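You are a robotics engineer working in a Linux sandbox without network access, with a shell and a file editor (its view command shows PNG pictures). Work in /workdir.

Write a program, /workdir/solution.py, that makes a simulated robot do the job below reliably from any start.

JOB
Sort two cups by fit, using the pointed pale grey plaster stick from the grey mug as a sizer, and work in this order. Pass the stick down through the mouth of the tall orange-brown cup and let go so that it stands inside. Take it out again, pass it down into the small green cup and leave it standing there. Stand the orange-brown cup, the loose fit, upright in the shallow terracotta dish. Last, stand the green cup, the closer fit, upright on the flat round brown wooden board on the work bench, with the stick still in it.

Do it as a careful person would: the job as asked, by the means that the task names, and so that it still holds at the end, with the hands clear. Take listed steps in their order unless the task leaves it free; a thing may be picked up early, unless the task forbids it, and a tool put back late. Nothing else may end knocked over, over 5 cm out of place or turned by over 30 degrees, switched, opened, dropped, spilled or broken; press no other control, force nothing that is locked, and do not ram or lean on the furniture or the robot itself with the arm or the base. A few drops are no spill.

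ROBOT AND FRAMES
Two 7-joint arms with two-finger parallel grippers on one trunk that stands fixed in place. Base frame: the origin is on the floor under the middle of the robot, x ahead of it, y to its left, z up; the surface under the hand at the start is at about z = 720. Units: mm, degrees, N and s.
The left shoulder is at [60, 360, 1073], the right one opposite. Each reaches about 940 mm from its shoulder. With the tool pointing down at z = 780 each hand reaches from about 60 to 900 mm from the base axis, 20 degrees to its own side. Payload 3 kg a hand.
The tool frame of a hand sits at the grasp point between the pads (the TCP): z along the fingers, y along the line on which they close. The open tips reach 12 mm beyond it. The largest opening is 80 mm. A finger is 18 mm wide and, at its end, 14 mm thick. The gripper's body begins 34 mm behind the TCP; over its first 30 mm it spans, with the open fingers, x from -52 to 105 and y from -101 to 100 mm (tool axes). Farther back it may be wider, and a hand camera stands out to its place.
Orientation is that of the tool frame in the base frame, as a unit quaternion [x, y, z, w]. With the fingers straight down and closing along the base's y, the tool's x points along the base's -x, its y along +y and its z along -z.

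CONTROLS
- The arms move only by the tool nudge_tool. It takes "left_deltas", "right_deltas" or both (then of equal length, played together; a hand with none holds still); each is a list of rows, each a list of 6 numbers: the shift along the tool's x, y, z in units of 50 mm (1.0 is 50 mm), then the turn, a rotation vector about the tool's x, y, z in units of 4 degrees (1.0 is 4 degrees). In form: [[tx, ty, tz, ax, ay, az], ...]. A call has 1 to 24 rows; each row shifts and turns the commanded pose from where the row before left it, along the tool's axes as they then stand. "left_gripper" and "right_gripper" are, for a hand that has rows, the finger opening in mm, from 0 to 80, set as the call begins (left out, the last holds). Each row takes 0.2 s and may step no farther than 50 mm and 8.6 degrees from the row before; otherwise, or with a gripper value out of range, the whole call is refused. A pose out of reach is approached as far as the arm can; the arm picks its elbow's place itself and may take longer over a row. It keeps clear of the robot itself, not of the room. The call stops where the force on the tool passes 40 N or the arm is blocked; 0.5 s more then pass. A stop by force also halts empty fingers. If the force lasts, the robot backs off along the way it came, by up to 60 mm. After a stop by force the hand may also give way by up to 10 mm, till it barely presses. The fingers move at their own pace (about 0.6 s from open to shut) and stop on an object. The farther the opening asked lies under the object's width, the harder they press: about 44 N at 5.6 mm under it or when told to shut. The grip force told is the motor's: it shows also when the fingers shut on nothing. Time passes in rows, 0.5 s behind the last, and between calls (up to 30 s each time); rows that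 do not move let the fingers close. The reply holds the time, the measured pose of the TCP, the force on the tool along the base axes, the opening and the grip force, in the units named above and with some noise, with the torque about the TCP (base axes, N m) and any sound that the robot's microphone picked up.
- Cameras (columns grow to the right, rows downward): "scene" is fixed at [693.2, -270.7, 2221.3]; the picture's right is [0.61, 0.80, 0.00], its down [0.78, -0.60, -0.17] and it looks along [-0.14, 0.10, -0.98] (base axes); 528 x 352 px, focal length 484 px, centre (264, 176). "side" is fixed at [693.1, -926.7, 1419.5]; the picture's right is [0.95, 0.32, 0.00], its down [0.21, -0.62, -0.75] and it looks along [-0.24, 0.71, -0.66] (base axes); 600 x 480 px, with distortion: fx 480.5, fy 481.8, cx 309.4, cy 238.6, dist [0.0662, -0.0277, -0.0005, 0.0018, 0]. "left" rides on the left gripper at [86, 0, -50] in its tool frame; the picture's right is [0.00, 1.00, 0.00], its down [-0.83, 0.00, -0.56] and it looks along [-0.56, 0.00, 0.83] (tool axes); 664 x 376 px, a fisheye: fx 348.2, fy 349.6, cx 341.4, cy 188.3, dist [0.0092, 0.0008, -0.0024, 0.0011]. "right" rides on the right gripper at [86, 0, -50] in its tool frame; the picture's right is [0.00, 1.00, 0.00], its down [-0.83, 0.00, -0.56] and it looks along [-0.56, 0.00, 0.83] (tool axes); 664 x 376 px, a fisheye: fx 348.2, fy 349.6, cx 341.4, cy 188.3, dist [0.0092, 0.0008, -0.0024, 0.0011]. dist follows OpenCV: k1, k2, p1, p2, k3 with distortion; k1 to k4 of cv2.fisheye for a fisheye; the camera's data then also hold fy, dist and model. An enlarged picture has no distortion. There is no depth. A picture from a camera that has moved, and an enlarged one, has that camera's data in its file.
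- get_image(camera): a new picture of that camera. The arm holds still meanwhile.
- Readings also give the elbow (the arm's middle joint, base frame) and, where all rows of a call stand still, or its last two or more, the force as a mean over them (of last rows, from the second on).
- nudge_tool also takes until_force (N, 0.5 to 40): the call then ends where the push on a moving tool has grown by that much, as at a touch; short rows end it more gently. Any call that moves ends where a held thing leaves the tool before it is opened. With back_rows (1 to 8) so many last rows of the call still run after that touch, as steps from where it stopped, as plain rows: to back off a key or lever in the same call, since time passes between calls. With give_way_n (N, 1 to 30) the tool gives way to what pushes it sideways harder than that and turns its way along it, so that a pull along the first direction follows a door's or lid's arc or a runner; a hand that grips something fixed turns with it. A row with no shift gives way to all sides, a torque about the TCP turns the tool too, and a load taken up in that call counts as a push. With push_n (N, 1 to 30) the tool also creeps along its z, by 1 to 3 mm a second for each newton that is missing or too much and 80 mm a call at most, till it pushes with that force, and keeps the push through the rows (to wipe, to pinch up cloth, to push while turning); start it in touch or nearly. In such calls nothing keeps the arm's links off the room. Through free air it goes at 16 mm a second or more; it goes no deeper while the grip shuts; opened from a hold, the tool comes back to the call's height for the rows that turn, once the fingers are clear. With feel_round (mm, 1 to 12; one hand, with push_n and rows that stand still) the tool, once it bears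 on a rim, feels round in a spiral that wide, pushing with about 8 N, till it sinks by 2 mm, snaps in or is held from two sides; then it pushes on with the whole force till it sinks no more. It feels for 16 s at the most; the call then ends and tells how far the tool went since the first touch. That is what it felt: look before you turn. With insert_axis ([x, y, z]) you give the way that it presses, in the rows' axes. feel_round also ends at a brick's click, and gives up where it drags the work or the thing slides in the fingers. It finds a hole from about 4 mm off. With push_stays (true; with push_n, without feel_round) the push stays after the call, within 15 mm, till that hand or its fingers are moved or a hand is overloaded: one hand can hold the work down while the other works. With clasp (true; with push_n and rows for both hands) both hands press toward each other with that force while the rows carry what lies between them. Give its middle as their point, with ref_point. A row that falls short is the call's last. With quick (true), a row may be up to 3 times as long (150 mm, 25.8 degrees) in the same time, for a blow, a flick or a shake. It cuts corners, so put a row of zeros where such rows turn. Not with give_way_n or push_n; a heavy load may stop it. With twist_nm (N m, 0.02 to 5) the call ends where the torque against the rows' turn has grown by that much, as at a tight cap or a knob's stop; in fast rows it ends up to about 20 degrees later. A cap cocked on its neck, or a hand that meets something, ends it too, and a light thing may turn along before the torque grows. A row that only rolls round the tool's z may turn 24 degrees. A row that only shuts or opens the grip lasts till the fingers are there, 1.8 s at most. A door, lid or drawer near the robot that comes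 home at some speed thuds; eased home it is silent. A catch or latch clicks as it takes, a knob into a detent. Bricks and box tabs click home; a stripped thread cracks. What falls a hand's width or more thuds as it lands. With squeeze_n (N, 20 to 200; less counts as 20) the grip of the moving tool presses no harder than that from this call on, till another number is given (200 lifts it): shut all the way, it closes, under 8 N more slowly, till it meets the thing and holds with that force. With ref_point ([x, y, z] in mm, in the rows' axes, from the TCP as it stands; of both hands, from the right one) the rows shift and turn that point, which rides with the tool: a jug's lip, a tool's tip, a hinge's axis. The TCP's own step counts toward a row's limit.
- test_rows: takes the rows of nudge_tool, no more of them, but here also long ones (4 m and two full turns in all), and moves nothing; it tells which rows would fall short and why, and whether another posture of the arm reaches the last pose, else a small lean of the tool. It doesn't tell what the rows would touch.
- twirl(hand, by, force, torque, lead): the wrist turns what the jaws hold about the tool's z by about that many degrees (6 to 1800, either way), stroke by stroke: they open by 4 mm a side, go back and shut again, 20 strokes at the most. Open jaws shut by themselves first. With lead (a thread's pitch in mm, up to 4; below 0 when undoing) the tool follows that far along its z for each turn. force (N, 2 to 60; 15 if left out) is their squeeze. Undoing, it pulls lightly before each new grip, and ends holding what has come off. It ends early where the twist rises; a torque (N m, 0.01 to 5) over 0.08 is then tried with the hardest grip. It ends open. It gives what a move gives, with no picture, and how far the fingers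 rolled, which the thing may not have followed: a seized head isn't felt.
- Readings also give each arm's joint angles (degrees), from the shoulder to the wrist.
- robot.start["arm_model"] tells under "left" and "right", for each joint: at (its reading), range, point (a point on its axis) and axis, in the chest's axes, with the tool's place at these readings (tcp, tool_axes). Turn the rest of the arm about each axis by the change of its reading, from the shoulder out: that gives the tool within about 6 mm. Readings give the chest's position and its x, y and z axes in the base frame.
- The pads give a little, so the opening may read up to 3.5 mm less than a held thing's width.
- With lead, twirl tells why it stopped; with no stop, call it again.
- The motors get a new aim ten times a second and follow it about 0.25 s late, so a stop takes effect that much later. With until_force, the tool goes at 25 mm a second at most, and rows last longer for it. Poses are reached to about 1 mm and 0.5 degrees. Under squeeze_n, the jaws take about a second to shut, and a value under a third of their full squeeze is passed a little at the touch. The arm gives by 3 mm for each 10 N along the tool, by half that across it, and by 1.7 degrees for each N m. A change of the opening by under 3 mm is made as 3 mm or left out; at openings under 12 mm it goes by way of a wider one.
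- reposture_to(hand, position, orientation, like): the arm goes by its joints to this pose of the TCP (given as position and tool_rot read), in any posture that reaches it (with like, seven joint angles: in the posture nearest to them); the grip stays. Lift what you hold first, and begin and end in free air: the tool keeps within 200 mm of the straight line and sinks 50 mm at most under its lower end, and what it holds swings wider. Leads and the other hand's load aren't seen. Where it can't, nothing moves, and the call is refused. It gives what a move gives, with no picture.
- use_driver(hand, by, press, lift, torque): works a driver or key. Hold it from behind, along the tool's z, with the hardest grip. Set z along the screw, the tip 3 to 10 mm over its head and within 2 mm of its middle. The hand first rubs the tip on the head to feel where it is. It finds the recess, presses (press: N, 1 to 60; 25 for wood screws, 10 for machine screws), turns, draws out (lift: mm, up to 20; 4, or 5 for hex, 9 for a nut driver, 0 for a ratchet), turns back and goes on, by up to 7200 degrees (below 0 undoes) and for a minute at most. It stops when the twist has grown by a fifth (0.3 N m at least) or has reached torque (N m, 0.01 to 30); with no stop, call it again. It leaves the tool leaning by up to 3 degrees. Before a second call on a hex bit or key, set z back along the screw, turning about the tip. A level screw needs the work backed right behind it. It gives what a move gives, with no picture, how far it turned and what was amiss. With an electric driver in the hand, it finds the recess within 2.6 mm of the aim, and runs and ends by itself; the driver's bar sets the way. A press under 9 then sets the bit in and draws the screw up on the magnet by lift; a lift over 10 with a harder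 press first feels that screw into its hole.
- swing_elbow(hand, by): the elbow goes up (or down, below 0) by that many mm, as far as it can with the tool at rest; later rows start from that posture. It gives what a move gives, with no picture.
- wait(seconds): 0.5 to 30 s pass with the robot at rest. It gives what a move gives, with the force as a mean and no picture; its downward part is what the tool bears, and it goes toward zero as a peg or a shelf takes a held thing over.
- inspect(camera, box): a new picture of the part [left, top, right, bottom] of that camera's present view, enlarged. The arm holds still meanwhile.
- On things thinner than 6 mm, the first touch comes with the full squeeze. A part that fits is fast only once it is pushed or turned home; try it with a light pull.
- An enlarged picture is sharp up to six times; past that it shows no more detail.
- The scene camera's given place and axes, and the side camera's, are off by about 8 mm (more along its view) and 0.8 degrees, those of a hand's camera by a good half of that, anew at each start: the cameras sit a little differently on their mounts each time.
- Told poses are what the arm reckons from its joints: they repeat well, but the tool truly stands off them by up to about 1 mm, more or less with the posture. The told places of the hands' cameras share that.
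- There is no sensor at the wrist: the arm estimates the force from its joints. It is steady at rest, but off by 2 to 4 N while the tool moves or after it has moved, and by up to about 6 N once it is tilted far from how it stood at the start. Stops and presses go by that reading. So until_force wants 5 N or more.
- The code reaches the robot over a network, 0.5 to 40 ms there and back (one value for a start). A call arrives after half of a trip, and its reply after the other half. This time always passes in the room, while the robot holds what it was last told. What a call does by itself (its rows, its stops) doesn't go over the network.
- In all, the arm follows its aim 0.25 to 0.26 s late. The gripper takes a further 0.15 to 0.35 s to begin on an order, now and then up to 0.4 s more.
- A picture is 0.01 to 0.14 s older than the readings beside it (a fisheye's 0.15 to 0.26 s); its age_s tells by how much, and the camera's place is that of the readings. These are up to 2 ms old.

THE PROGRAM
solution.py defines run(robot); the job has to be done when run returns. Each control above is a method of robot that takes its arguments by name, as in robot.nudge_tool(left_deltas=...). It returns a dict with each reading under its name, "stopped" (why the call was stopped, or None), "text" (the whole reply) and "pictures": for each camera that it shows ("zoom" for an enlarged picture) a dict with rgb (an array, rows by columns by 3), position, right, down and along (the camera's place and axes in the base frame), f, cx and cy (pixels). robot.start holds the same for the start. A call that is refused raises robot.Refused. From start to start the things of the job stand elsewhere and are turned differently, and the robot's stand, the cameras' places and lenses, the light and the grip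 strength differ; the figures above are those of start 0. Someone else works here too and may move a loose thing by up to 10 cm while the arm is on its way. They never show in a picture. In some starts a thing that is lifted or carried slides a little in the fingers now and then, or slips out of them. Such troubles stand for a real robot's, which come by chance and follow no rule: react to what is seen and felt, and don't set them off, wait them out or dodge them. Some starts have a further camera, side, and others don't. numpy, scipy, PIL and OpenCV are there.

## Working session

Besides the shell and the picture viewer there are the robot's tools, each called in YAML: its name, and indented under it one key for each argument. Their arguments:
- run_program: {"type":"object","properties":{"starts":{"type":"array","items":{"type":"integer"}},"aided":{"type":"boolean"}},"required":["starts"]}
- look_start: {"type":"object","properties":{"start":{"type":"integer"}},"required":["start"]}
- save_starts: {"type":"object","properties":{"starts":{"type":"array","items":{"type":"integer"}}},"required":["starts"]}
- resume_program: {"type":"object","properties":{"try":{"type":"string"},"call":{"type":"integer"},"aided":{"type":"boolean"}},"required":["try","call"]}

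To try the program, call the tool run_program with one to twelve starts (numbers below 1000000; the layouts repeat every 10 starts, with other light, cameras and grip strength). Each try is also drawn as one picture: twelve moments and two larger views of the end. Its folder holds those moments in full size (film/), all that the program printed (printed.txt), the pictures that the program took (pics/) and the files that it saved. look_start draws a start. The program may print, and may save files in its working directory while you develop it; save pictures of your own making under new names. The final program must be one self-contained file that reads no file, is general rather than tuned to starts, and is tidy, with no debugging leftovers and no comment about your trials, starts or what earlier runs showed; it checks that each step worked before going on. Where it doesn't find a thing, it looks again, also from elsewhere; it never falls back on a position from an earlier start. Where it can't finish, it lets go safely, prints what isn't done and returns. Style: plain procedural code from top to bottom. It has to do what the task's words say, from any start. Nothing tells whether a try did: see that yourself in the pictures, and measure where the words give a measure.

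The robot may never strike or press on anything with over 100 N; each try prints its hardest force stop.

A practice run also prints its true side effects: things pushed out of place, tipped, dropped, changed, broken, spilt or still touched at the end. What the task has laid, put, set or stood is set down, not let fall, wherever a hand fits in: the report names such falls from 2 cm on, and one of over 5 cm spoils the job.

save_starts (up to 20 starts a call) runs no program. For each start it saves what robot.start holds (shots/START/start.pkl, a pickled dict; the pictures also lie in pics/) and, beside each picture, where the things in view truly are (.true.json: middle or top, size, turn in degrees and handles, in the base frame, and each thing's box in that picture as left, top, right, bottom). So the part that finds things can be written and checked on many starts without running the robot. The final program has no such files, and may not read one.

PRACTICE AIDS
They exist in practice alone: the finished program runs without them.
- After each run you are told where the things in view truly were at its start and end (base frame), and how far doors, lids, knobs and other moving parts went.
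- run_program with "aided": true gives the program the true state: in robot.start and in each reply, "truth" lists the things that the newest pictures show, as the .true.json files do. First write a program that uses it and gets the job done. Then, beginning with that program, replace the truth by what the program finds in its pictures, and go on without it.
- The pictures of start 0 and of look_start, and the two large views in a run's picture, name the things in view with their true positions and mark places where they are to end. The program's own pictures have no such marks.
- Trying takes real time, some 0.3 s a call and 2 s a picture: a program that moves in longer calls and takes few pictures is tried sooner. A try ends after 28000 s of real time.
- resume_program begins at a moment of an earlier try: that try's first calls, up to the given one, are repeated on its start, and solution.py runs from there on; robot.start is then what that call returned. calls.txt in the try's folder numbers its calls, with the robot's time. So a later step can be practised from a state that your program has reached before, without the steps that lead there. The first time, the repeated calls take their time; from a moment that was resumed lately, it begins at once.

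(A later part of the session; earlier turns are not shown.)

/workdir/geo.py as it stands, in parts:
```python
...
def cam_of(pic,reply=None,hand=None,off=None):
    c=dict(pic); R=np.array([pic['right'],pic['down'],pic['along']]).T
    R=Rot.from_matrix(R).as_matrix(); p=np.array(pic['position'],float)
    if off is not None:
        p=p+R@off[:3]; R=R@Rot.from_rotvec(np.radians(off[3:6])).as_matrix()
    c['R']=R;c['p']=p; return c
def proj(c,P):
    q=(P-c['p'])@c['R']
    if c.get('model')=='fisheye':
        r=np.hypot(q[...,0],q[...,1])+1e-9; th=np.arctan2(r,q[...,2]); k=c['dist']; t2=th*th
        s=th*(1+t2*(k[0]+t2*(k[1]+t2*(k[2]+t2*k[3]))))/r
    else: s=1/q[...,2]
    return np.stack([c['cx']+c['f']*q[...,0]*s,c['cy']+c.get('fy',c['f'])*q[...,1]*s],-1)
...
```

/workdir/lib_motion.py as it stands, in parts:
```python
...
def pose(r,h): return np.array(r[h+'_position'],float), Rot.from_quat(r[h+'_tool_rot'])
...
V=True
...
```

View /workdir/view/b.png

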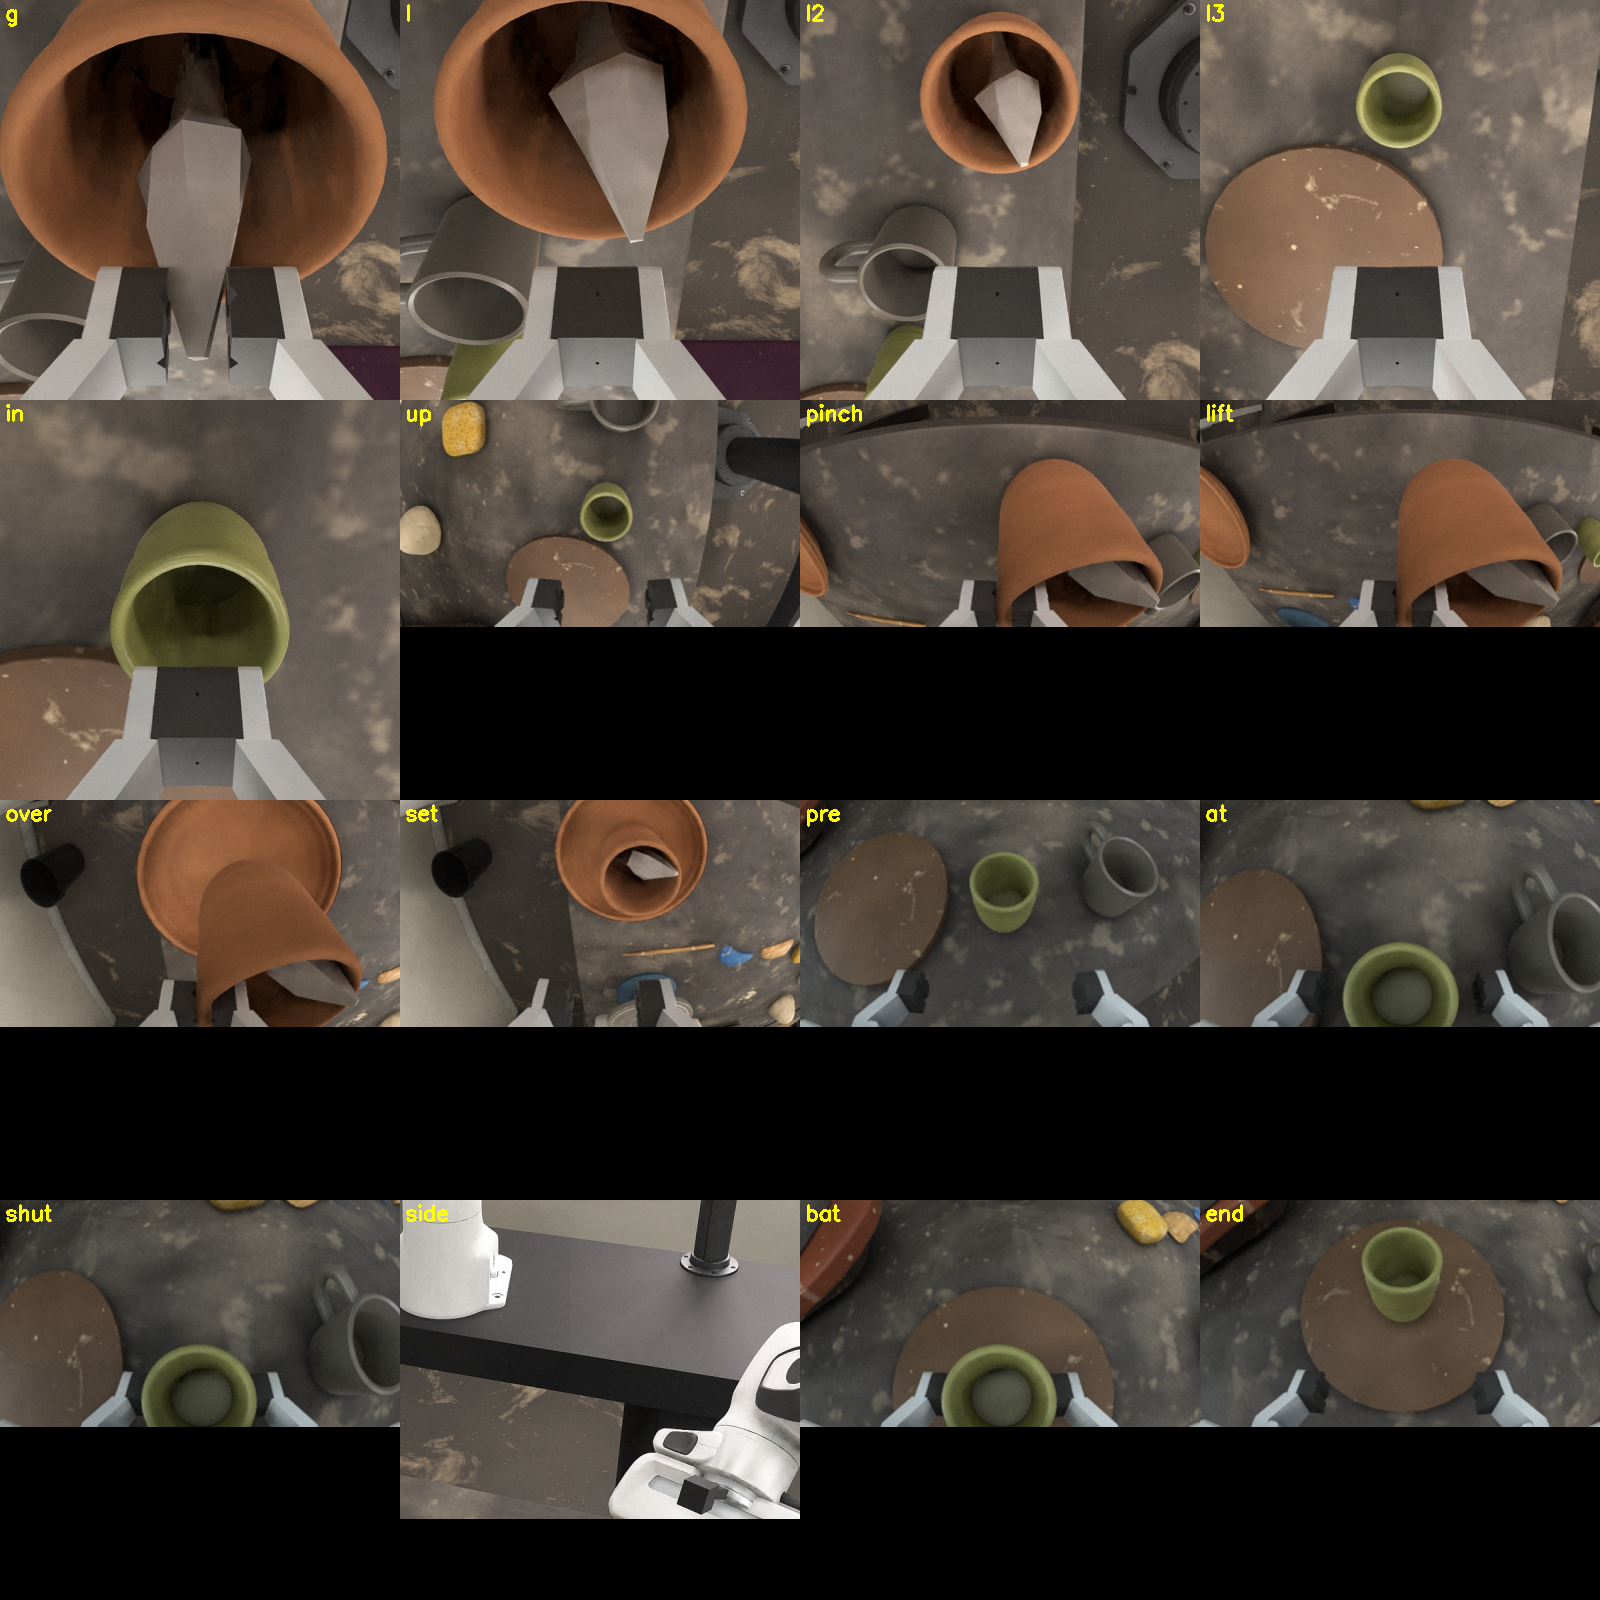

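View /workdir/view/a.png

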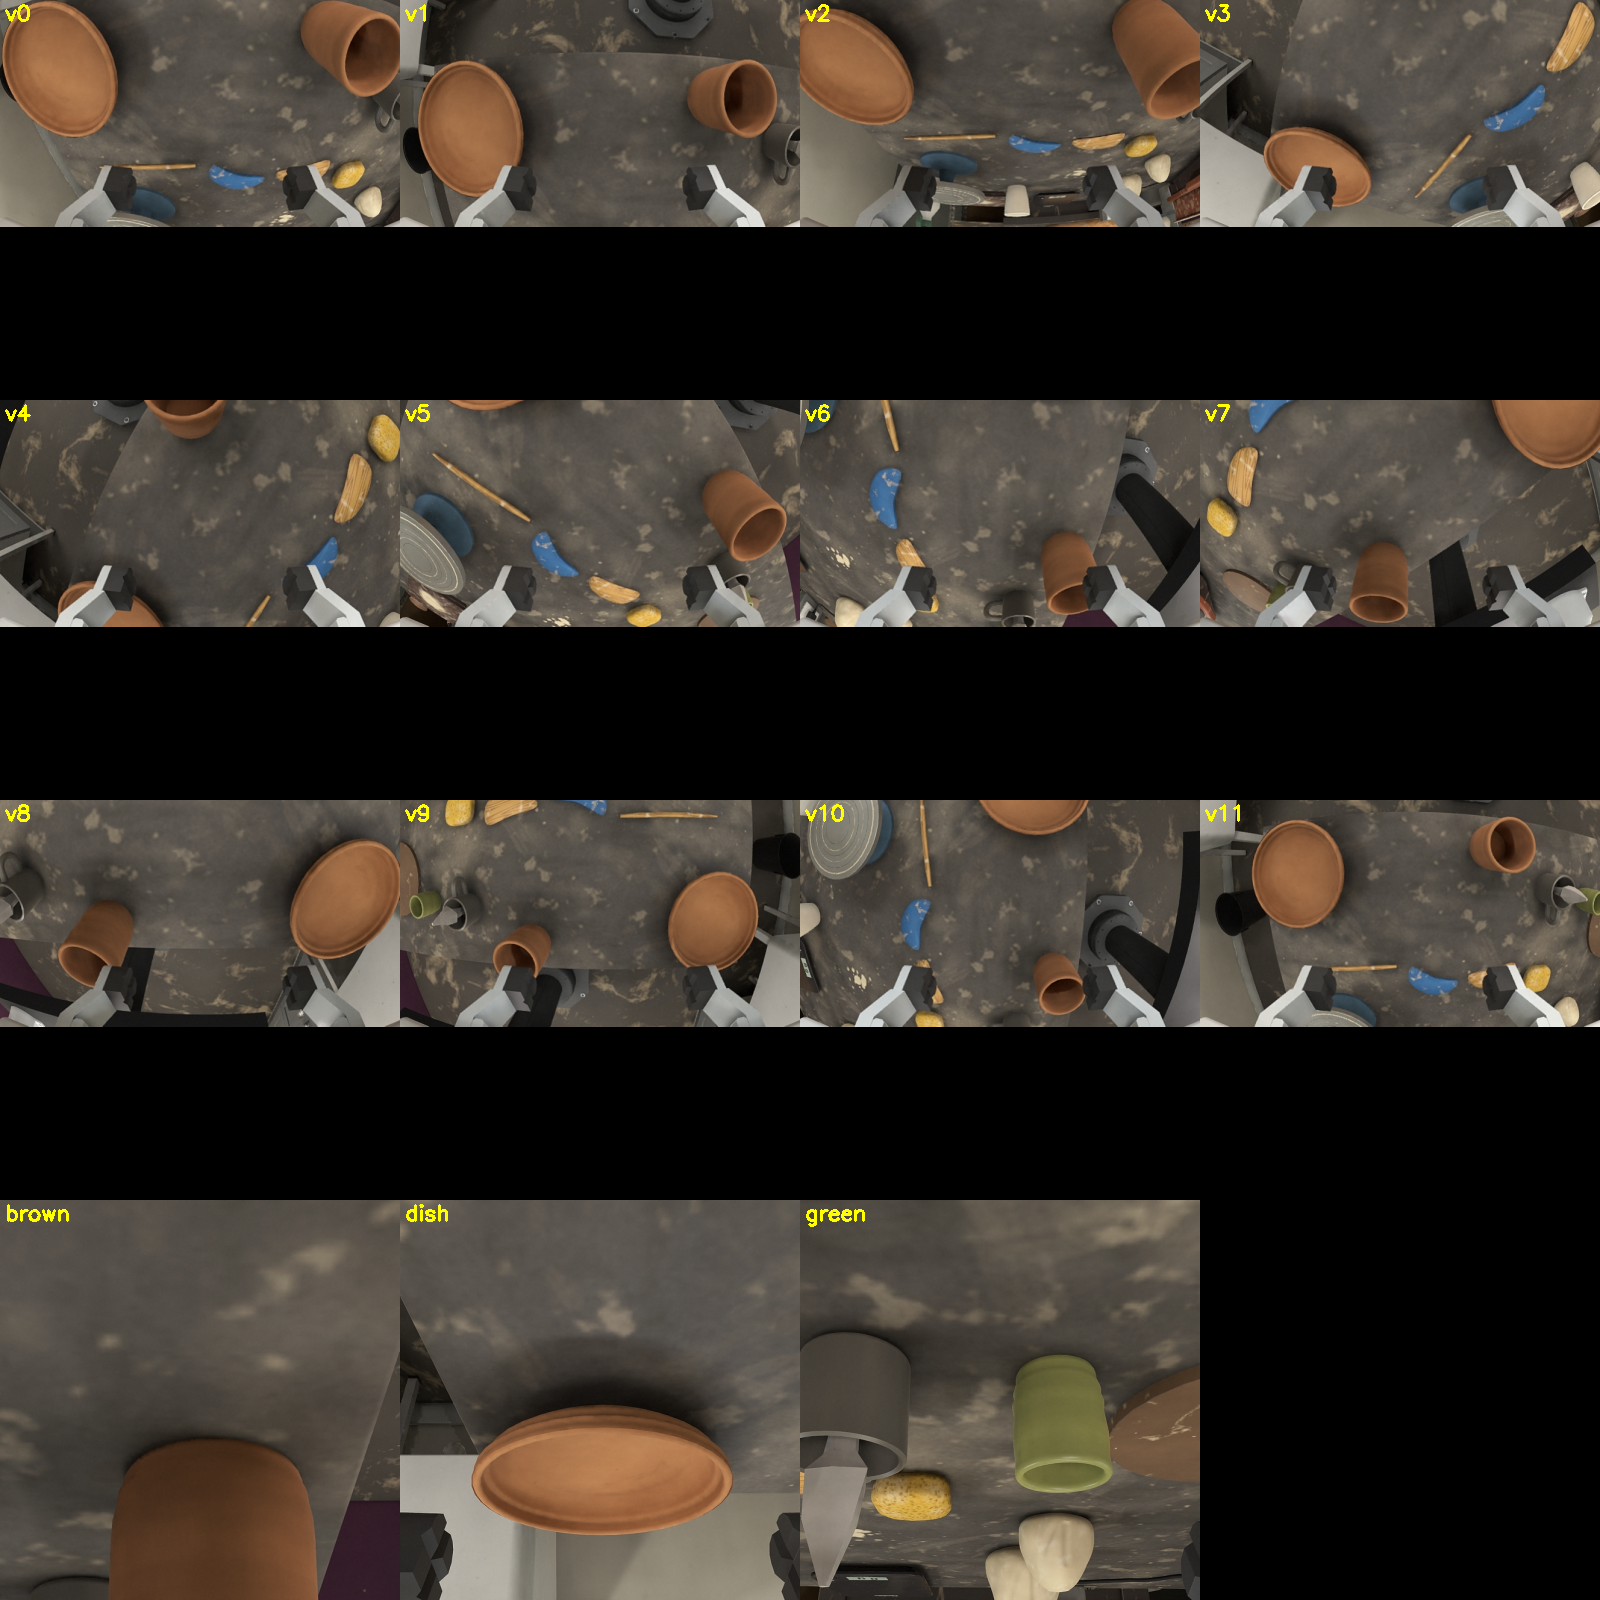

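```bash
cd /workdir; ls runs/005_start11 runs/005_start11/pics | head -40; head -c 2500 runs/005_start11/calls.txt; echo; head -30 runs/005_start11/printed.txt | cut -c1-220; cat runs/009_start1/pics/$(ls runs/009_start1/pics | grep right.json | tail -1)
python - <<'E'
import pickle,numpy as np,cv2
from geo import *
log=pickle.load(open('runs/009_start1/log.pkl','rb'))
off=np.array([-1.48,3.7,-2.49,-0.28,-0.16,-0.03])
G=np.stack([*np.meshgrid(np.arange(600,680,1.),np.arange(-400,-320,1.)),np.full((80,80),720.)],-1)
for n,r,_ in log:
    if n[0]=='v':
        p=r['pictures']['right']; c=cam_of(p,off=off); uv=proj(c,G).astype(np.float32)
        ok=(uv[...,1]<260)&(uv[...,1]>0)&(uv[...,0]>0)&(uv[...,0]<663)
        im=cv2.remap(p['rgb'].astype(np.float32),uv[...,0],uv[...,1],1)
        print(n,ok.mean().round(2),np.median(im[ok],0).round(1),p['rgb'].mean().round(1),p['rgb'][350:360,110:130].mean((0,1)).round())
E
```

```text
runs/005_start11:
calls.txt
film
film.png
log.pkl
pics
printed.txt
solution.py

runs/005_start11/pics:
000_left.json
000_left.png
000_right.json
000_right.png
000_scene.json
000_scene.png
000_side.json
000_side.png
007_zoom.json
007_zoom.png
011_zoom.json
011_zoom.png
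017_zoom.json
017_zoom.png
019_zoom.json
019_zoom.png
023_zoom.json
023_zoom.png
029_zoom.json
029_zoom.png
032_zoom.json
032_zoom.png
035_zoom.json
035_zoom.png
039_zoom.json
039_zoom.png
042_zoom.json
042_zoom.png
046_zoom.json
046_zoom.png
1 1.4 s nudge_tool
2 3.9 s nudge_tool
3 5.6 s nudge_tool
4 6.6 s nudge_tool
5 8.5 s nudge_tool
6 8.5 s inspect
7 10.2 s nudge_tool
8 12.4 s nudge_tool
9 12.4 s inspect
10 13.9 s nudge_tool
11 15.1 s nudge_tool
12 18.6 s nudge_tool
13 19.7 s nudge_tool
14 19.7 s inspect
15 21.4 s nudge_tool
16 21.5 s inspect
17 23.4 s nudge_tool
18 24.9 s nudge_tool
19 24.9 s inspect
20 26.2 s nudge_tool
21 26.9 s nudge_tool
22 29.3 s nudge_tool
23 30.4 s nudge_tool
24 30.4 s inspect
25 31.4 s nudge_tool
26 32.5 s nudge_tool
27 32.5 s inspect
28 33.7 s nudge_tool
29 34.8 s nudge_tool
30 34.8 s inspect
31 36.0 s nudge_tool
32 37.1 s nudge_tool
33 37.1 s inspect
34 38.3 s nudge_tool
35 39.4 s nudge_tool
36 39.4 s inspect
37 40.2 s nudge_tool
38 41.7 s nudge_tool
39 41.7 s inspect

go left [ 500  300 1100] -> [ 499.2  299.7 1099.6] ang 0.28 F [-0.1, -3.2, -2.7] w 80.0 0.0 t 1.4 []
go right [580. -50. 900.] -> [580.5 -50.5 899.3] ang 0.26 F [0.4, 0.3, 1.7] w 49.9 0.1 t 3.9 []
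go right [580. -50. 818.] -> [579.5 -49.4 818.3] ang 0.36 F [0.0, 1.1, -1.4] w 49.9 0.0 t 5.6 []
hold right [579.6, -49.5, 818.7] F [0.0, 1.2, -1.4] T [-0.09, -0.09, 0.04] w 49.9 0.1 t 6.6 None
hold right [579.6, -49.5, 818.6] F [-0.4, 1.1, -1.2] T [-0.05, -0.14, 0.04] w 24.2 31.3 t 8.5 None
    g [580.0, -49.0, 782.0] yaw -90.0 tilt 1 [726.0, 838.0]
go right [580. -50. 930.] -> [580.1 -49.9 930.2] ang 0.11 F [1.6, -0.3, -2.0] w 24.2 31.1 t 10.2 []
go right [ 513. -188.  930.] -> [ 512.7 -188.   930.4] ang 0.11 F [1.0, 0.3, -1.8] w 23.8 30.6 t 12.4 []
    over [513.0, -188.0, 894.0] yaw -90.0 tilt 1 [837.0, 950.0]
go right [ 513. -188.  845.] -> [ 512.8 -188.4  845.3] ang 0.0 F [1.5, -0.6, 0.3] w 23.8 30.7 t 13.9 []
hold right [513.0, -188.5, 845.3] F [1.4, -0.3, 0.3] T [0.03, 0.01, -0.06] w 23.8 30.5 t 15.1 None
STOP stopped in row 15 (right hand): the force on the tool changed by as much as was asked; the commanded pose now lies on the row's line, as far along as the tool got
go right [ 513. -188.  812.] -> [ 513.  -188.2  819.9] ang 0.11 F [1.2, 0.9, 1.5] w 23.8 31.8 t 18.6 []
hold right [513.1, -188.2, 819.9] F [1.3, 0.8, 1.1] T [-0.12, 0.12, -0.02] w 23.8 31.4 t 19.7 None
    in [513.0, -188.0, 783.0] yaw -90.0 tilt 2 [726.0, 840.0]
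hold right [513.1, -188.2, 819.8] F [1.3, 0.9, 0.9] T [-0.12, 0.12, -0.02] w 32.8 0.1 t 21.4 None
    rel [512.0, -190.0, 783.0] yaw -90.0 tilt 0 [727.0, 839.0]
go right [ 513. -188.  880.] -> [ 512.5 -188.2  879.6] ang 0.11 F [0.3, 0.4, -0.5] w 32.8 0.1 t 23.4 []
hold right [512.6, -188.3, 879.8] F [0.3, 0.2, -0.4] T [0.09, 0.04, -0.1] w 32.8 0.1 t 24.9 None
    up [512.0, -190.0, 783.0] yaw -90.0 tilt 0 [727.0, 839.0]
go right [ 513. -218.  880.] -> [ 513.5 -217.6  880. ] ang 0.49 F [2.2, 0.2, 0.1] w 0.0 24.0 t 26.2 []
go right [ 513. -218.  844.] -> [ 512.9 -218.6  844.1] ang 0.36 F [1.6, 0.6, -1.7] w 0.0 23.9 t 26.9 []
go right [ 513. -202.  844.] -> [ 512.9 -202.3  844.1] ang 0.26 F [1.6, 0.6, -1.7] w 0.0 24.4 t 29.3 []
hold right [513.2, -201.8, 843.9] F [1.4, 0.6, -1.9] T [-0.01, 0.1, -0.02] w 0.0 24.5 t 30.4 None
    push-14 [512.0, -174.0, 782.0] yaw -90.0 tilt 16 [723.0, 840.0]
go right [ 513. -198.  844.] -> [ 512.3 -198.   843.9] ang 0.26 F [1.4, 1.3, -1.5] w 0.0 24.2 t 31.4 []
hold right [512.4, -198.2, 844.0] F [1.5, 1.2, -1.7] T [0.03, 0.03, -0.03] w 0.0 23.9 t 32.5 None
    push-10 [512.0, -174.0, 782.0] yaw -90.0 tilt 16 [723.0, 840.0]
go right [ 513. -194.  844.] -> [ 513.1 -194.2  844. ] ang 0.36 F [1.7, 0.8, -1.1] w 0.0 23.8 t 33.7 []
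hold right [513.1, -194.3, 844.1] F [1.5, 0.8, -1.1] T [-0.03, 0.05, -0.1] w 0.0 24.0 t 34.8 None
{"position": [536.2, -329.5, 1076.1], "right": [-0.0018, 1.0, -0.0018], "down": [0.9688, 0.0022, 0.2478], "along": [0.2478, -0.0013, -0.9688], "f": 348.2, "cx": 341.4, "cy": 188.3, "fy": 349.6, "dist": [0.0092, 0.0008, -0.0024, 0.0011], "model": "fisheye", "age_s": 0.193}v0 1.0 [89.6 83.5 76. ] 88.8 [157. 155. 148.]
v1 0.0 [nan nan nan] 77.8 [186. 185. 178.]
v2 1.0 [79.5 74.  67.3] 83.2 [135. 133. 127.]
v3 1.0 [90.6 85.1 78.5] 92.3 [186. 185. 180.]
v4 0.18 [79. 74. 68.] 77.5 [199. 199. 194.]
v5 1.0 [92.  85.8 78. ] 87.8 [182. 182. 176.]
v6 1.0 [91.8 85.7 78.1] 84.4 [181. 185. 183.]
v7 0.79 [90.  84.1 76.8] 84.6 [151. 154. 153.]
v8 0.88 [89.3 83.2 76.1] 80.6 [123. 121. 114.]
v9 1.0 [88.1 82.1 75. ] 81.3 [163. 164. 160.]
v10 1.0 [85.1 79.3 72.2] 80.1 [195. 200. 199.]
v11 1.0 [85.2 79.4 72.4] 83.8 [206. 205. 199.]
numpy/_core/fromnumeric.py:3860: RuntimeWarning: Mean of empty slice.
  return _methods._mean(a, axis=axis, dtype=dtype,
numpy/_core/_methods.py:136: RuntimeWarning: invalid value encountered in divide
  ret = um.true_divide(
```

```bash
mkdir -p /workdir/src && cd /workdir && cat > src/a_head.py <<'E'
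"""Sort two cups by fit with the plaster stick, then stand each cup in its place.

Lengths are in mm and angles in degrees, in the base frame.
A hand's pose is (x, y, z, yaw, pitch): the jaws always close level, and a pitch above zero
swings the fingers from straight down toward the yaw's direction.
A thing's place is (foot x, y, z, axis x, y, z): all things of the job are bodies of revolution.
"""
import cv2
import numpy as np
from scipy.optimize import least_squares
from scipy.spatial.transform import Rotation

UP = np.array([0.0, 0.0, 1.0])
BENCH_Z = 720.0
BENCH_AREA = np.array([[330.0, -750.0], [900.0, 620.0]])

# Outer profile as (height, radius), radius of the mouth, and height of the floor inside.
SHAPES = {
    "stick": dict(profile=[(0, 4.2), (50.5, 8.7), (62, 16.8), (85, 11.4), (95, 6.8), (112, 2.3)], mouth=0, floor=112),
    "mug": dict(profile=[(0, 31), (58, 31)], mouth=27.5, floor=6),
    "brown cup": dict(profile=[(0, 25), (8, 33), (30, 38.5), (95, 38.5), (98, 36)], mouth=32, floor=7),
    "green cup": dict(profile=[(0, 20), (12, 24), (30, 25), (60, 24.5), (62, 23)], mouth=20, floor=6),
    "dish": dict(profile=[(0, 80), (32, 93), (37, 94), (40, 91)], mouth=87, floor=7),
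    "board": dict(profile=[(0, 95), (9, 95)], mouth=0, floor=9),
}

# Ranges of log brightness, log(red / blue) and log(green / red), against the grey of the bench.
COLOURS = {
    "stick": [(0.15, 1.6), (-0.25, 0.2), (-0.12, 0.12)],
    "mug": [(-0.7, 0.9), (-0.25, 0.1), (-0.06, 0.12)],
    "brown cup": [(-1.3, 1.0), (0.35, 1.2), (-0.62, -0.21)],
    "green cup": [(-1.0, 1.0), (0.12, 0.8), (-0.03, 0.2)],
    "dish": [(-0.8, 1.0), (0.35, 1.2), (-0.62, -0.21)],
    "board": [(-0.6, 0.8), (0.1, 0.48), (-0.24, -0.07)],
}
COLOUR_BLUR = np.array([0.08, 0.03, 0.015], np.float32)
EDGE_WEIGHTS = np.array([1.0, 1.5, 2.5], np.float32)

random = np.random.default_rng(0)


# ---------------------------------------------------------------- geometry

def unit(vectors):
    return vectors / (np.linalg.norm(vectors, axis=-1, keepdims=True) + 1e-9)


def heading(degrees):
    return np.array([np.cos(np.radians(degrees)), np.sin(np.radians(degrees)), 0.0])


def bearing(vector):
    return np.degrees(np.arctan2(vector[1], vector[0]))


def lean(place):
    return np.degrees(np.arccos(np.clip(place[5], -1, 1)))


def height(name):
    return SHAPES[name]["profile"][-1][0]


def radius(name):
    return max(r for _, r in SHAPES[name]["profile"])


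def tool_axes(pose):
    """The tool's x, y and z axes as the columns of a matrix."""
    return Rotation.from_euler("ZY", [pose[3], 180 - pose[4]], degrees=True).as_matrix()


def hand_boxes(opening):
    """The hand as boxes (low corner, high corner) in its tool frame, the fingers first."""
    w = opening / 2
    return np.array([
        [(-9, w, -6), (9, w + 14.2, 12)], [(-9, -w - 14.2, -6), (9, -w, 12)],
        [(-10, w + 4, -14), (10, w + 20, -8)], [(-10, -w - 20, -14), (10, -w - 4, -8)],
        [(-11, w + 4, -34), (11, w + 26, -16)], [(-11, -w - 26, -34), (11, -w - 4, -16)],
        [(-25, -101, -100), (25, 101, -34)],
        [(-52, -18, -70), (-25, 18, -42)],
        [(25, -25, -80), (105, 25, -36)],
        [(-50, -50, -260), (50, 50, -100)],
    ], float)
E
cat > src/b_see.py <<'E'


# ---------------------------------------------------------------- cameras

def camera_of(picture, mount):
    """A hand camera's model, corrected by its mount's error (shift and turn in its own axes)."""
    told = Rotation.from_matrix(np.array([picture["right"], picture["down"], picture["along"]]).T)
    return dict(eye=np.array(picture["position"]) + told.apply(mount[:3]),
                axes=(told * Rotation.from_rotvec(mount[3:], degrees=True)).as_matrix(),
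                focal=np.array([picture["f"], picture["fy"]]),
                centre=np.array([picture["cx"], picture["cy"]]),
                lens=np.r_[picture["dist"][3::-1], 1.0])


def project(view, points):
    local = (points - view["eye"]) @ view["axes"]
    aside = np.hypot(local[..., 0], local[..., 1]) + 1e-9
    angle = np.minimum(np.arctan2(aside, local[..., 2]), 1.5)
    scale = angle * np.polyval(view["lens"], angle ** 2) / aside
    return view["centre"] + view["focal"] * local[..., :2] * scale[..., None]


def back_project(view, pixels, z):
    """Where the rays of these pixels meet the level z."""
    flat = (pixels - view["centre"]) / view["focal"]
    bent = angle = np.linalg.norm(flat, axis=-1, keepdims=True)
    for _ in range(4):
        angle = bent / np.polyval(view["lens"], angle ** 2)
    rays = np.concatenate([np.sin(angle) * unit(flat), np.cos(angle)], -1) @ view["axes"].T
    return view["eye"] + rays * ((z - view["eye"][2]) / np.minimum(rays[..., 2], -0.01))[..., None]


def sample(image, pixels):
    return cv2.remap(image, pixels.astype(np.float32), None, cv2.INTER_LINEAR)


def log_colours(picture):
    return np.log(cv2.GaussianBlur(picture["rgb"].astype(np.float32), (0, 0), 0.8) + 8)


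def bench_grey(pictures):
    pixels = np.vstack([log_colours(p)[20:260:4, 120:-120:4].reshape(-1, 3) for p in pictures])
    return np.median(pixels[np.ptp(pixels, axis=1) < 0.4], axis=0)


def view_of(picture, mount, grey):
    """A picture made ready for fitting: its camera, its colours and the pixels that the hand leaves free."""
    view = camera_of(picture, mount)
    red, green, blue = np.moveaxis(log_colours(picture) - grey, -1, 0)
    view["colours"] = np.dstack([(red + green + blue) / 3, red - blue, green - red]).astype(np.float32)
    hidden = np.zeros(red.shape, np.uint8)
    for points in picture["hidden"]:
        cv2.fillConvexPoly(hidden, cv2.convexHull(project(view, points).astype(np.int32)), 1)
    view["free"] = 1 - cv2.dilate(hidden, np.ones((9, 9), np.uint8)).astype(np.float32)
    return view


# ---------------------------------------------------------------- finding things

def likeness(name, colours):
    low, high = np.array(COLOURS[name], np.float32).T
    inside = np.clip(0.5 + np.minimum(colours - low, high - colours) / (4 * COLOUR_BLUR), 0, 1)
    return inside[..., 0] * inside[..., 1] * inside[..., 2]


def outlines(name, places, eye, detail):
    """The closed lines that a thing shows to the eye at each of these places, with a weight for each point."""
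    h, r = np.array(SHAPES[name]["profile"], float).T
    foot, axis = places[:, None, :3], places[:, None, 3:]
    eye_height = ((eye - foot) * axis).sum(-1)
    toward = eye - foot - eye_height[..., None] * axis + 1e-4
    side = np.cross(axis, unit(toward))

    def turned(heights, radii, angles):
        spokes = np.cos(angles)[..., None] * unit(toward) + np.sin(angles)[..., None] * side
        return foot + heights[:, None] * axis + radii[:, None] * spokes

    grazing = (r[:-1] + np.diff(r) / np.diff(h) * (eye_height - h[:-1])) / np.linalg.norm(toward, axis=-1)
    grazing = np.arccos(np.clip(np.c_[np.sign(eye_height), grazing, np.sign(h[-1] - eye_height)], -1, 1))
    steps = np.linspace(0, 2 * len(h) - 1, (2 * len(h) - 1) * detail + 1)
    blend = np.maximum(0, 1 - abs(np.r_[steps, steps[-2:0:-1]][:, None] - np.arange(2 * len(h))))
    angles = np.repeat(grazing, 2, axis=1)[:, 1:-1] @ blend.T
    angles[:, len(steps):] *= -1
    heights = blend @ np.repeat(h, 2)
    weights = abs(np.sin(angles)) > 1e-6
    if name == "stick":
        weights = weights & ((heights > 58) | (places[:, 5:] < 0.7))
    lines = [(turned(heights, blend @ np.repeat(r, 2), angles), weights)]
    if SHAPES[name]["mouth"]:
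        ring = np.linspace(0, -2 * np.pi, 4 * detail, endpoint=False)
        mouth = turned(np.full_like(ring, h[-1] - 1), np.full_like(ring, SHAPES[name]["mouth"]), ring)
        lines.append((mouth, 0.6 * (eye_height > h[-1]) * np.ones_like(ring)))
    return lines


def match(name, places, views, slack=0.0, detail=12):
    """How well the views show the thing at each place, from 0 to 1: its colour inside an edge all round."""
    found = seen = whole = 0
    for view in views:
        distance = np.linalg.norm(places[:, :3] + places[:, 3:] * height(name) / 2 - view["eye"], axis=1)
        gap = np.maximum(1.6, slack * view["focal"][0] / distance)[:, None, None]
        for points, weights in outlines(name, places, view["eye"], detail):
            pixels = project(view, points)
            along = np.roll(pixels, -1, axis=1) - np.roll(pixels, 1, axis=1)
            outward = unit(along[..., ::-1] * [-1, 1]) * gap
            inner, outer = sample(view["colours"], pixels - outward), sample(view["colours"], pixels + outward)
            edge = np.linalg.norm((inner - outer) * EDGE_WEIGHTS, axis=-1)
            weights = weights * np.linalg.norm(along, axis=-1)
            free = weights * sample(view["free"], pixels)
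            found += (free * likeness(name, inner) * edge / (edge + 0.2)).sum(1)
            seen += free.sum(1)
            whole += weights.sum(1)
    return found / (seen + 0.1 * whole / len(views) + 1e-9)
E
cat src/a_head.py src/b_see.py > P.py
cat > dev.py <<'E'
import pickle,numpy as np,cv2,itertools
import P
def hidden_of(last,h):
    from scipy.spatial.transform import Rotation as R
    A=R.from_quat(last[h+'_tool_rot']).as_matrix(); p=np.array(last[h+'_position'])
    return [np.array(list(itertools.product(*b.T)))@A.T+p for b in P.hand_boxes(last[h+'_gripper_width'])[:6]]
def draw(im,view,name,place,col=(0,255,255),k=1):
    for pts,w in P.outlines(name,np.array(place)[None],view['eye'],12):
        uv=P.project(view,pts[0])
        for q,ww in zip(uv,w[0]):
            if ww>0 and abs(q).max()<5000: cv2.circle(im,tuple(int(v) for v in (q+.5)*k),1,col,-1)
def sheet(ims,C,out='view/a.png'):
    ims=list(ims)
    while len(ims)%C: ims.append(ims[0]*0)
    cv2.imwrite(out,np.vstack([np.hstack(ims[i:i+C]) for i in range(0,len(ims),C)]))
E
cat > t1.py <<'E'
from dev import *
from scipy.optimize import minimize
log=pickle.load(open('runs/009_start1/log.pkl','rb'))
off=np.array([-1.48,3.7,-2.49,-0.28,-0.16,-0.03])
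pics=[]
for n,r,last in log:
    if n[0]=='v':
        p=r['pictures']['right']; p['hidden']=hidden_of(last,'right'); pics.append(p)
g=P.bench_grey(pics); V=[P.view_of(p,off,g) for p in pics]
T={'brown cup':(513,-188,720),'dish':(557,-526,720),'green cup':(596,62,720),'mug':(580,-50,720),'stick':(580,-50,726),'board':(657,201,720)}
for k,t in T.items():
    pl=np.r_[t,0,0,1.]
    r=minimize(lambda x:-P.match(k,np.r_[x,t[2],0,0,1][None],V)[0],t[:2],method='Nelder-Mead',options=dict(initial_simplex=np.array(t[:2])+[[0,0],[1,0],[0,1.]]))
    print(k,P.match(k,pl[None],V).round(2),P.match(k,pl[None],V,slack=3).round(2),r.x.round(1),-r.fun.round(2))
ims=[]
for i in (0,5,9,11):
    im=cv2.resize(pics[i]['rgb'][:,:,::-1]*(0.5+0.5*V[i]['free'][...,None]),None,fx=1.4,fy=1.4).astype(np.uint8)
    for k,t in T.items(): draw(im,V[i],k,np.r_[t,0,0,1.],k=1.4)
    ims.append(im)
sheet(ims,2)
E
python t1.py
```

```text
brown cup [0.58] [0.72] [ 512.3 -189. ] 0.62
dish [0.59] [0.64] [ 556.7 -524.7] 0.62
green cup [0.45] [0.48] [594.8  60.3] 0.5
mug [0.37] [0.4] [579.2 -50.7] 0.37
stick [0.51] [0.59] [579.7 -49.5] 0.52
board [0.32] [0.32] [656.4 197.3] 0.44
```

View /workdir/view/a.png

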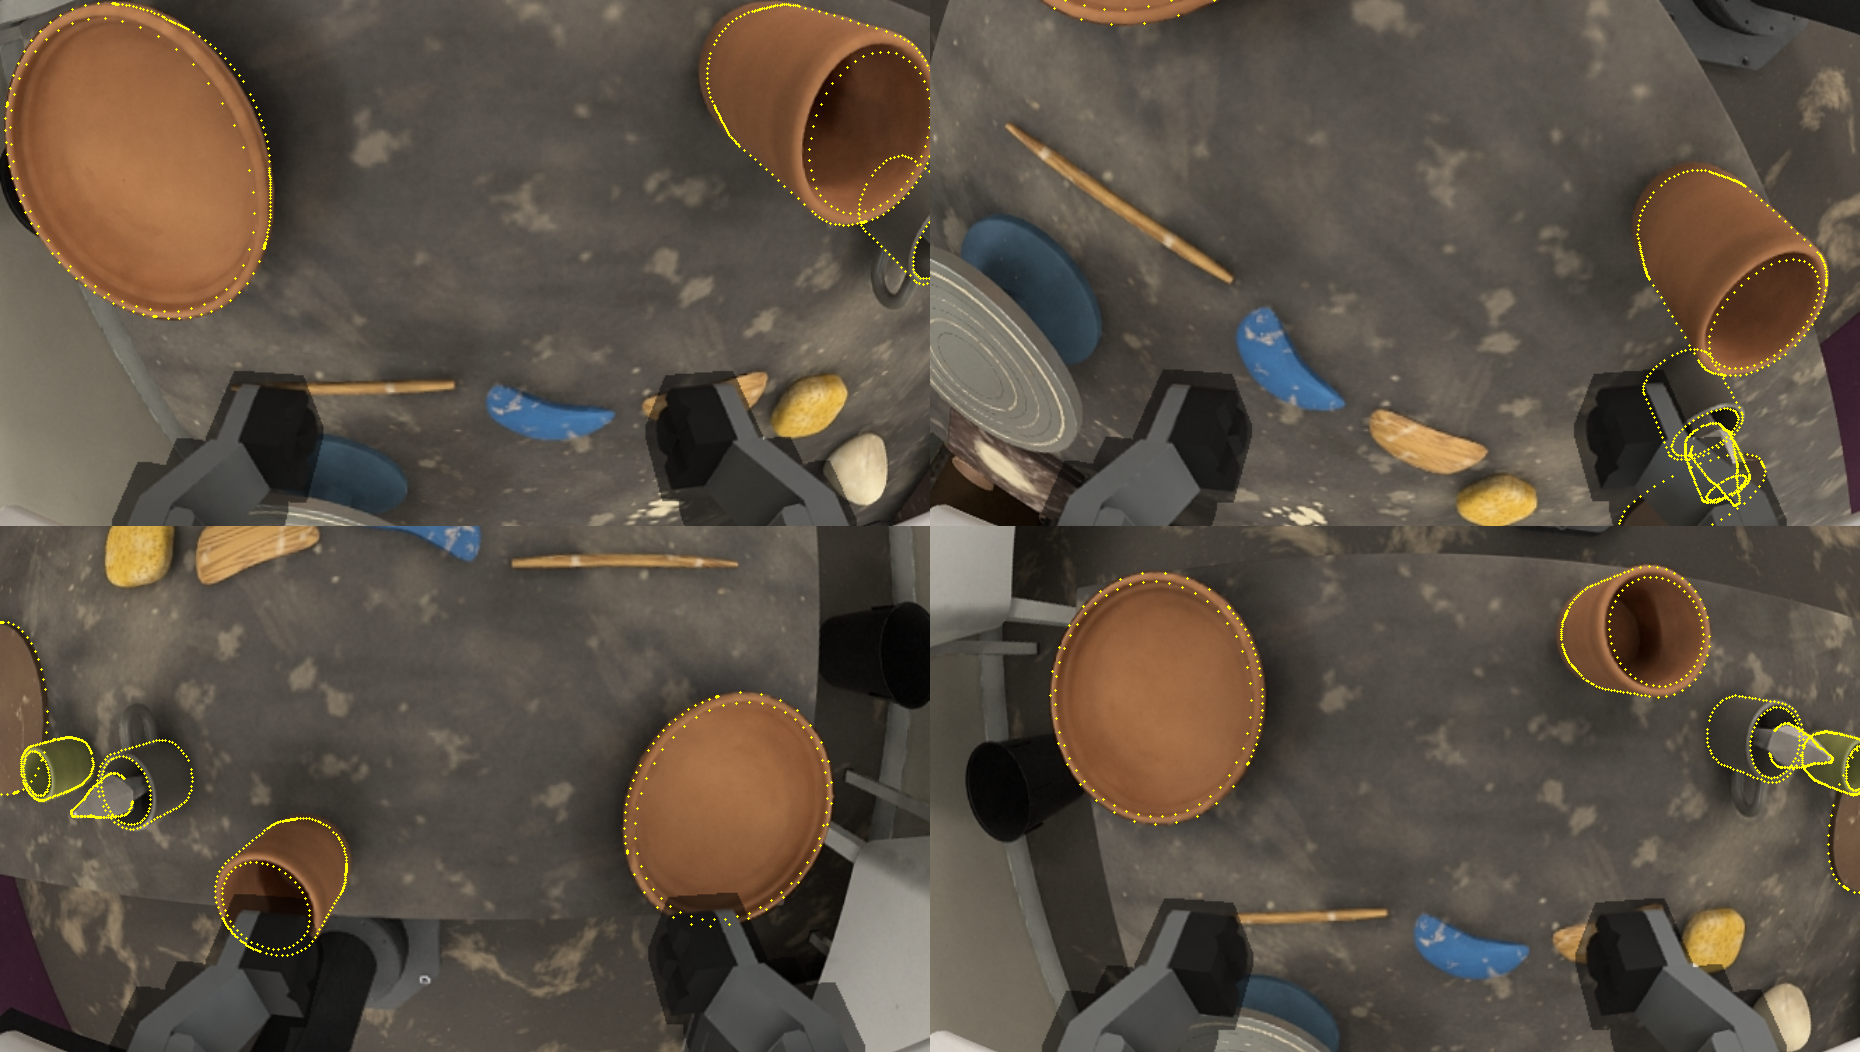

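```bash
cd /workdir && cat > src/c_cal.py <<'E'


# ---------------------------------------------------------------- the cameras' mounts

def bench_map(view, grid):
    """The marks on the bench as this view shows them from above, and where they can be trusted."""
    pixels = project(view, grid)
    colours = sample(view["colours"], pixels)
    marks = cv2.GaussianBlur(colours[..., 0], (0, 0), 1) - cv2.GaussianBlur(colours[..., 0], (0, 0), 6)
    steep = unit(view["eye"] - grid)[..., 2] > 0.6
    bare = (abs(colours[..., 1]) < 0.3) & (abs(colours[..., 2]) < 0.1)
    return marks, steep & bare & (sample(view["free"], pixels) > 0.99)


def shared_marks(views, middle, bench, reach, half=18):
    """Rows of (view, other view, pixel, other pixel) for the marks on the bench that two views share."""
    steps = np.arange(-280.0, 280.0)
    grid = np.dstack([*np.meshgrid(middle[0] + steps, middle[1] + steps, indexing="ij"), np.full((560, 560), bench)])
    maps = [bench_map(view, grid) for view in views]
    wide = half + reach
    pairs = []
    for a, b in combinations(range(len(views)), 2):
        for i, j in product(range(wide, len(steps) - wide, 24), repeat=2):
            patch, around = np.s_[i - half:i + half, j - half:j + half], np.s_[i - wide:i + wide, j - wide:j + wide]
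            if not (maps[a][1][patch].all() and maps[b][1][patch].all()):
                continue
            fit = cv2.matchTemplate(maps[b][0][around], maps[a][0][patch], cv2.TM_CCOEFF_NORMED)
            u, v = np.unravel_index(fit.argmax(), fit.shape)
            if fit[u, v] < 0.8 or min(u, v) == 0 or max(u, v) == 2 * reach:
                continue
            before, after = fit[[u - 1, u], [v, v - 1]], fit[[u + 1, u], [v, v + 1]]
            shift = np.array([u, v]) - reach + (before - after) / (2 * (before + after - 2 * fit[u, v]) - 1e-9)
            pairs.append([a, b, *project(views[a], grid[i, j]), *project(views[b], grid[i, j] + np.r_[shift, 0])])
    return np.array(pairs).reshape(-1, 6)


def mount_error(pictures, grey, middle):
    """The error of a camera's mount that makes its pictures of the bench agree, or None if they do not."""
    def disagreement(guess, pairs):
        spots = np.zeros((2, len(pairs), 3))
        for (k, picture), end in product(enumerate(pictures), (0, 1)):
            mine = pairs[:, end] == k
            spots[end, mine] = back_project(camera_of(picture, guess[:6]), pairs[mine, 2 + 2 * end:4 + 2 * end], guess[6])
        return np.r_[(spots[0] - spots[1])[:, :2].ravel(), 0.1 * (guess - np.r_[np.zeros(6), BENCH_Z])]

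    guess = np.r_[np.zeros(6), BENCH_Z]
    for reach in (20, 4):
        pairs = shared_marks([view_of(p, guess[:6], grey) for p in pictures], middle, guess[6], reach)
        if len(pairs) < 30:
            return None
        fit = least_squares(disagreement, guess, loss="soft_l1", f_scale=0.3, args=(pairs,))
        guess = fit.x
    print(len(pairs), guess.round(2), np.median(abs(fit.fun)).round(2))  #DEV
    return guess[:6] if np.median(abs(fit.fun)) < 0.6 else None
E
cat > src/d_move.py <<'E'


# ---------------------------------------------------------------- moving

def read(arm, quantity):
    return arm["reading"][arm["name"] + "_" + quantity]


def frame_of(arm):
    return np.array(read(arm, "position")), Rotation.from_quat(read(arm, "tool_rot")).as_matrix()


def note(arm, reading):
    """Takes in a reading; the yaw counts on past a half turn, as the wrist does."""
    arm["reading"] = reading
    position, axes = frame_of(arm)
    yaw = arm["pose"][3] + (bearing(axes[:, 1]) - 90 - arm["pose"][3] + 180) % 360 - 180
    arm["pose"] = np.r_[position, yaw, np.degrees(np.arctan2(axes[:, 2] @ heading(yaw), -axes[2, 2]))]


def rows_through(arm, poses):
    position, axes = frame_of(arm)
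    rows = []
    for pose in poses:
        turn = Rotation.from_matrix(axes.T @ tool_axes(pose)).as_rotvec(degrees=True)
        rows.append(np.r_[(pose[:3] - position) @ axes / 50, turn / 4].tolist())
        position, axes = pose[:3], tool_axes(pose)
    return rows


def between(start, end, step, turn):
    count = max(np.linalg.norm(end[:3] - start[:3]) / step, np.linalg.norm(end[3:] - start[3:]) / turn, 1)
    return np.linspace(start, end, int(np.ceil(count)) + 1)[1:]


def play(arm, rows, **options):
    note(arm, arm["robot"].nudge_tool(**{arm["name"] + "_deltas": rows}, **options))
    return not arm["reading"]["stopped"]


def move(arm, pose, step=40, **options):
    """Goes straight to a pose, by so many mm a row; False if the move was stopped."""
    poses = between(arm["pose"], pose, step, 7)
    return all(play(arm, rows_through(arm, poses[k:k + 24]), **options) for k in range(0, len(poses), 24))


def set_jaws(arm, opening):
    play(arm, [[0.0] * 6] * 3, **{arm["name"] + "_gripper": float(np.clip(opening, 0, 80))})


def reachable(arm, path):
    poses = np.vstack([between(a, b, 300, 45) for a, b in zip([arm["pose"], *path], path)])
    if len(poses) > 24:
        return False
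    reply = arm["robot"].test_rows(**{arm["name"] + "_deltas": rows_through(arm, poses)})
    return "fall short" not in reply["text"]


def photograph(arm):
    note(arm, arm["robot"].wait(seconds=0.5))
    picture = dict(arm["robot"].get_image(camera=arm["name"])["pictures"][arm["name"]])
    position, axes = frame_of(arm)
    fingers = hand_boxes(read(arm, "gripper_width"))[:6]
    picture["hidden"] = [position + np.array(list(product(*box.T))) @ axes.T for box in fingers]
    return picture


def pose_to_see(point, distance, yaw, pitch):
    """The pose that has this point in the free part of the hand camera's picture."""
    pose = np.array([0, 0, 0, yaw, pitch], float)
    pose[:3] = point - tool_axes(pose) @ (CAMERA_PLACE + distance * CAMERA_SIGHT)
    return pose


def new_arm(robot, name):
    arm = dict(robot=robot, name=name, side=1 if name == "left" else -1, pose=np.zeros(5))
    note(arm, robot.start)
    return arm
E
python - <<'E'
s=open('/workdir/src/a_head.py').read()
s=s.replace('import cv2\n','from itertools import combinations, product\n\nimport cv2\n')
s=s.replace('''
# Outer profile''','''CAMERA_PLACE = np.array([86.0, 0.0, -50.0])
CAMERA_SIGHT = np.array([-0.48, 0.0, 0.877])

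# Outer profile''')
open('/workdir/src/a_head.py','w').write(s)
E
cat > src/x_collect.py <<'E'

import pickle
def run(robot):
    arms={n:new_arm(robot,n) for n in ('left','right')}
    LOG=[]; truth={}
    gi=robot.get_image
    def park(a): move(a,np.array([400,a['side']*450,1100,0,0.]))
    def shot(a,tag,pose):
        ok=move(a,pose); p=photograph(a)
        LOG.append(dict(tag=tag,hand=a['name'],pic=p,pose=a['pose'].copy()))
        if not ok or abs(a['pose']-pose).max()>5: print(tag,a['name'],pose.round(),a['pose'].round(),a['reading']['stopped'])
    T={t['name']:np.array(t['centre']) for t in robot.start['truth']}
    park(arms['left'])
    for n in ('right','left'):
        a=arms[n]; s=a['side']; move(a,np.r_[a['pose'][:2],1100,0,0])
        mid=np.array([580,s*170,720.])
        shot(a,'cal',pose_to_see(np.array([620,s*420,720.]),430,0,-20))
        shot(a,'cal',pose_to_see(np.array([620,s*120,720.]),430,0,-20))
        shot(a,'cal',pose_to_see(mid,230,0,0))
        shot(a,'cal',pose_to_see(mid,300,-s*90,-10))
        shot(a,'cal',pose_to_see(mid,250,-s*160,-30))
        move(a,np.r_[a['pose'][:2],960,0,0])
        things=(('plaster stopper',810),('brown bisque cup',800),('green cup',770),('terracotta dish',740)) if n=='right' else (('green cup',770),('round bat',729))
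        for k,z in things:
            c=np.r_[T[k][:2],z]
            shot(a,k,pose_to_see(c,170 if z>750 else 280,0,-25))
            if z>750:
                shot(a,k,np.r_[c[:2],870,0,0])
                if z==810: shot(a,k,pose_to_see(c,150,-s*80,-10))
            move(a,np.r_[a['pose'][:2],960,a['pose'][3:]])
        park(a)
    pickle.dump((LOG,T),open('log.pkl','wb'))
E
cat src/a_head.py src/b_see.py src/c_cal.py src/d_move.py > P.py; cat P.py src/x_collect.py > solution.py; python -c "import solution"; python -c "
import pickle; s=pickle.load(open('shots/0/start.pkl','rb')); print(s.keys())"
```

```text
dict_keys(['stopped', 'text', 'time_s', 'left_position', 'left_tool_rot', 'left_contact_force', 'left_torque', 'left_gripper_width', 'left_grip_force', 'left_joint angles', 'left_elbow', 'right_position', 'right_tool_rot', 'right_contact_force', 'right_torque', 'right_gripper_width', 'right_grip_force', 'right_joint angles', 'right_elbow', 'chest position', 'chest axes', 'pictures', 'arm_model'])
```

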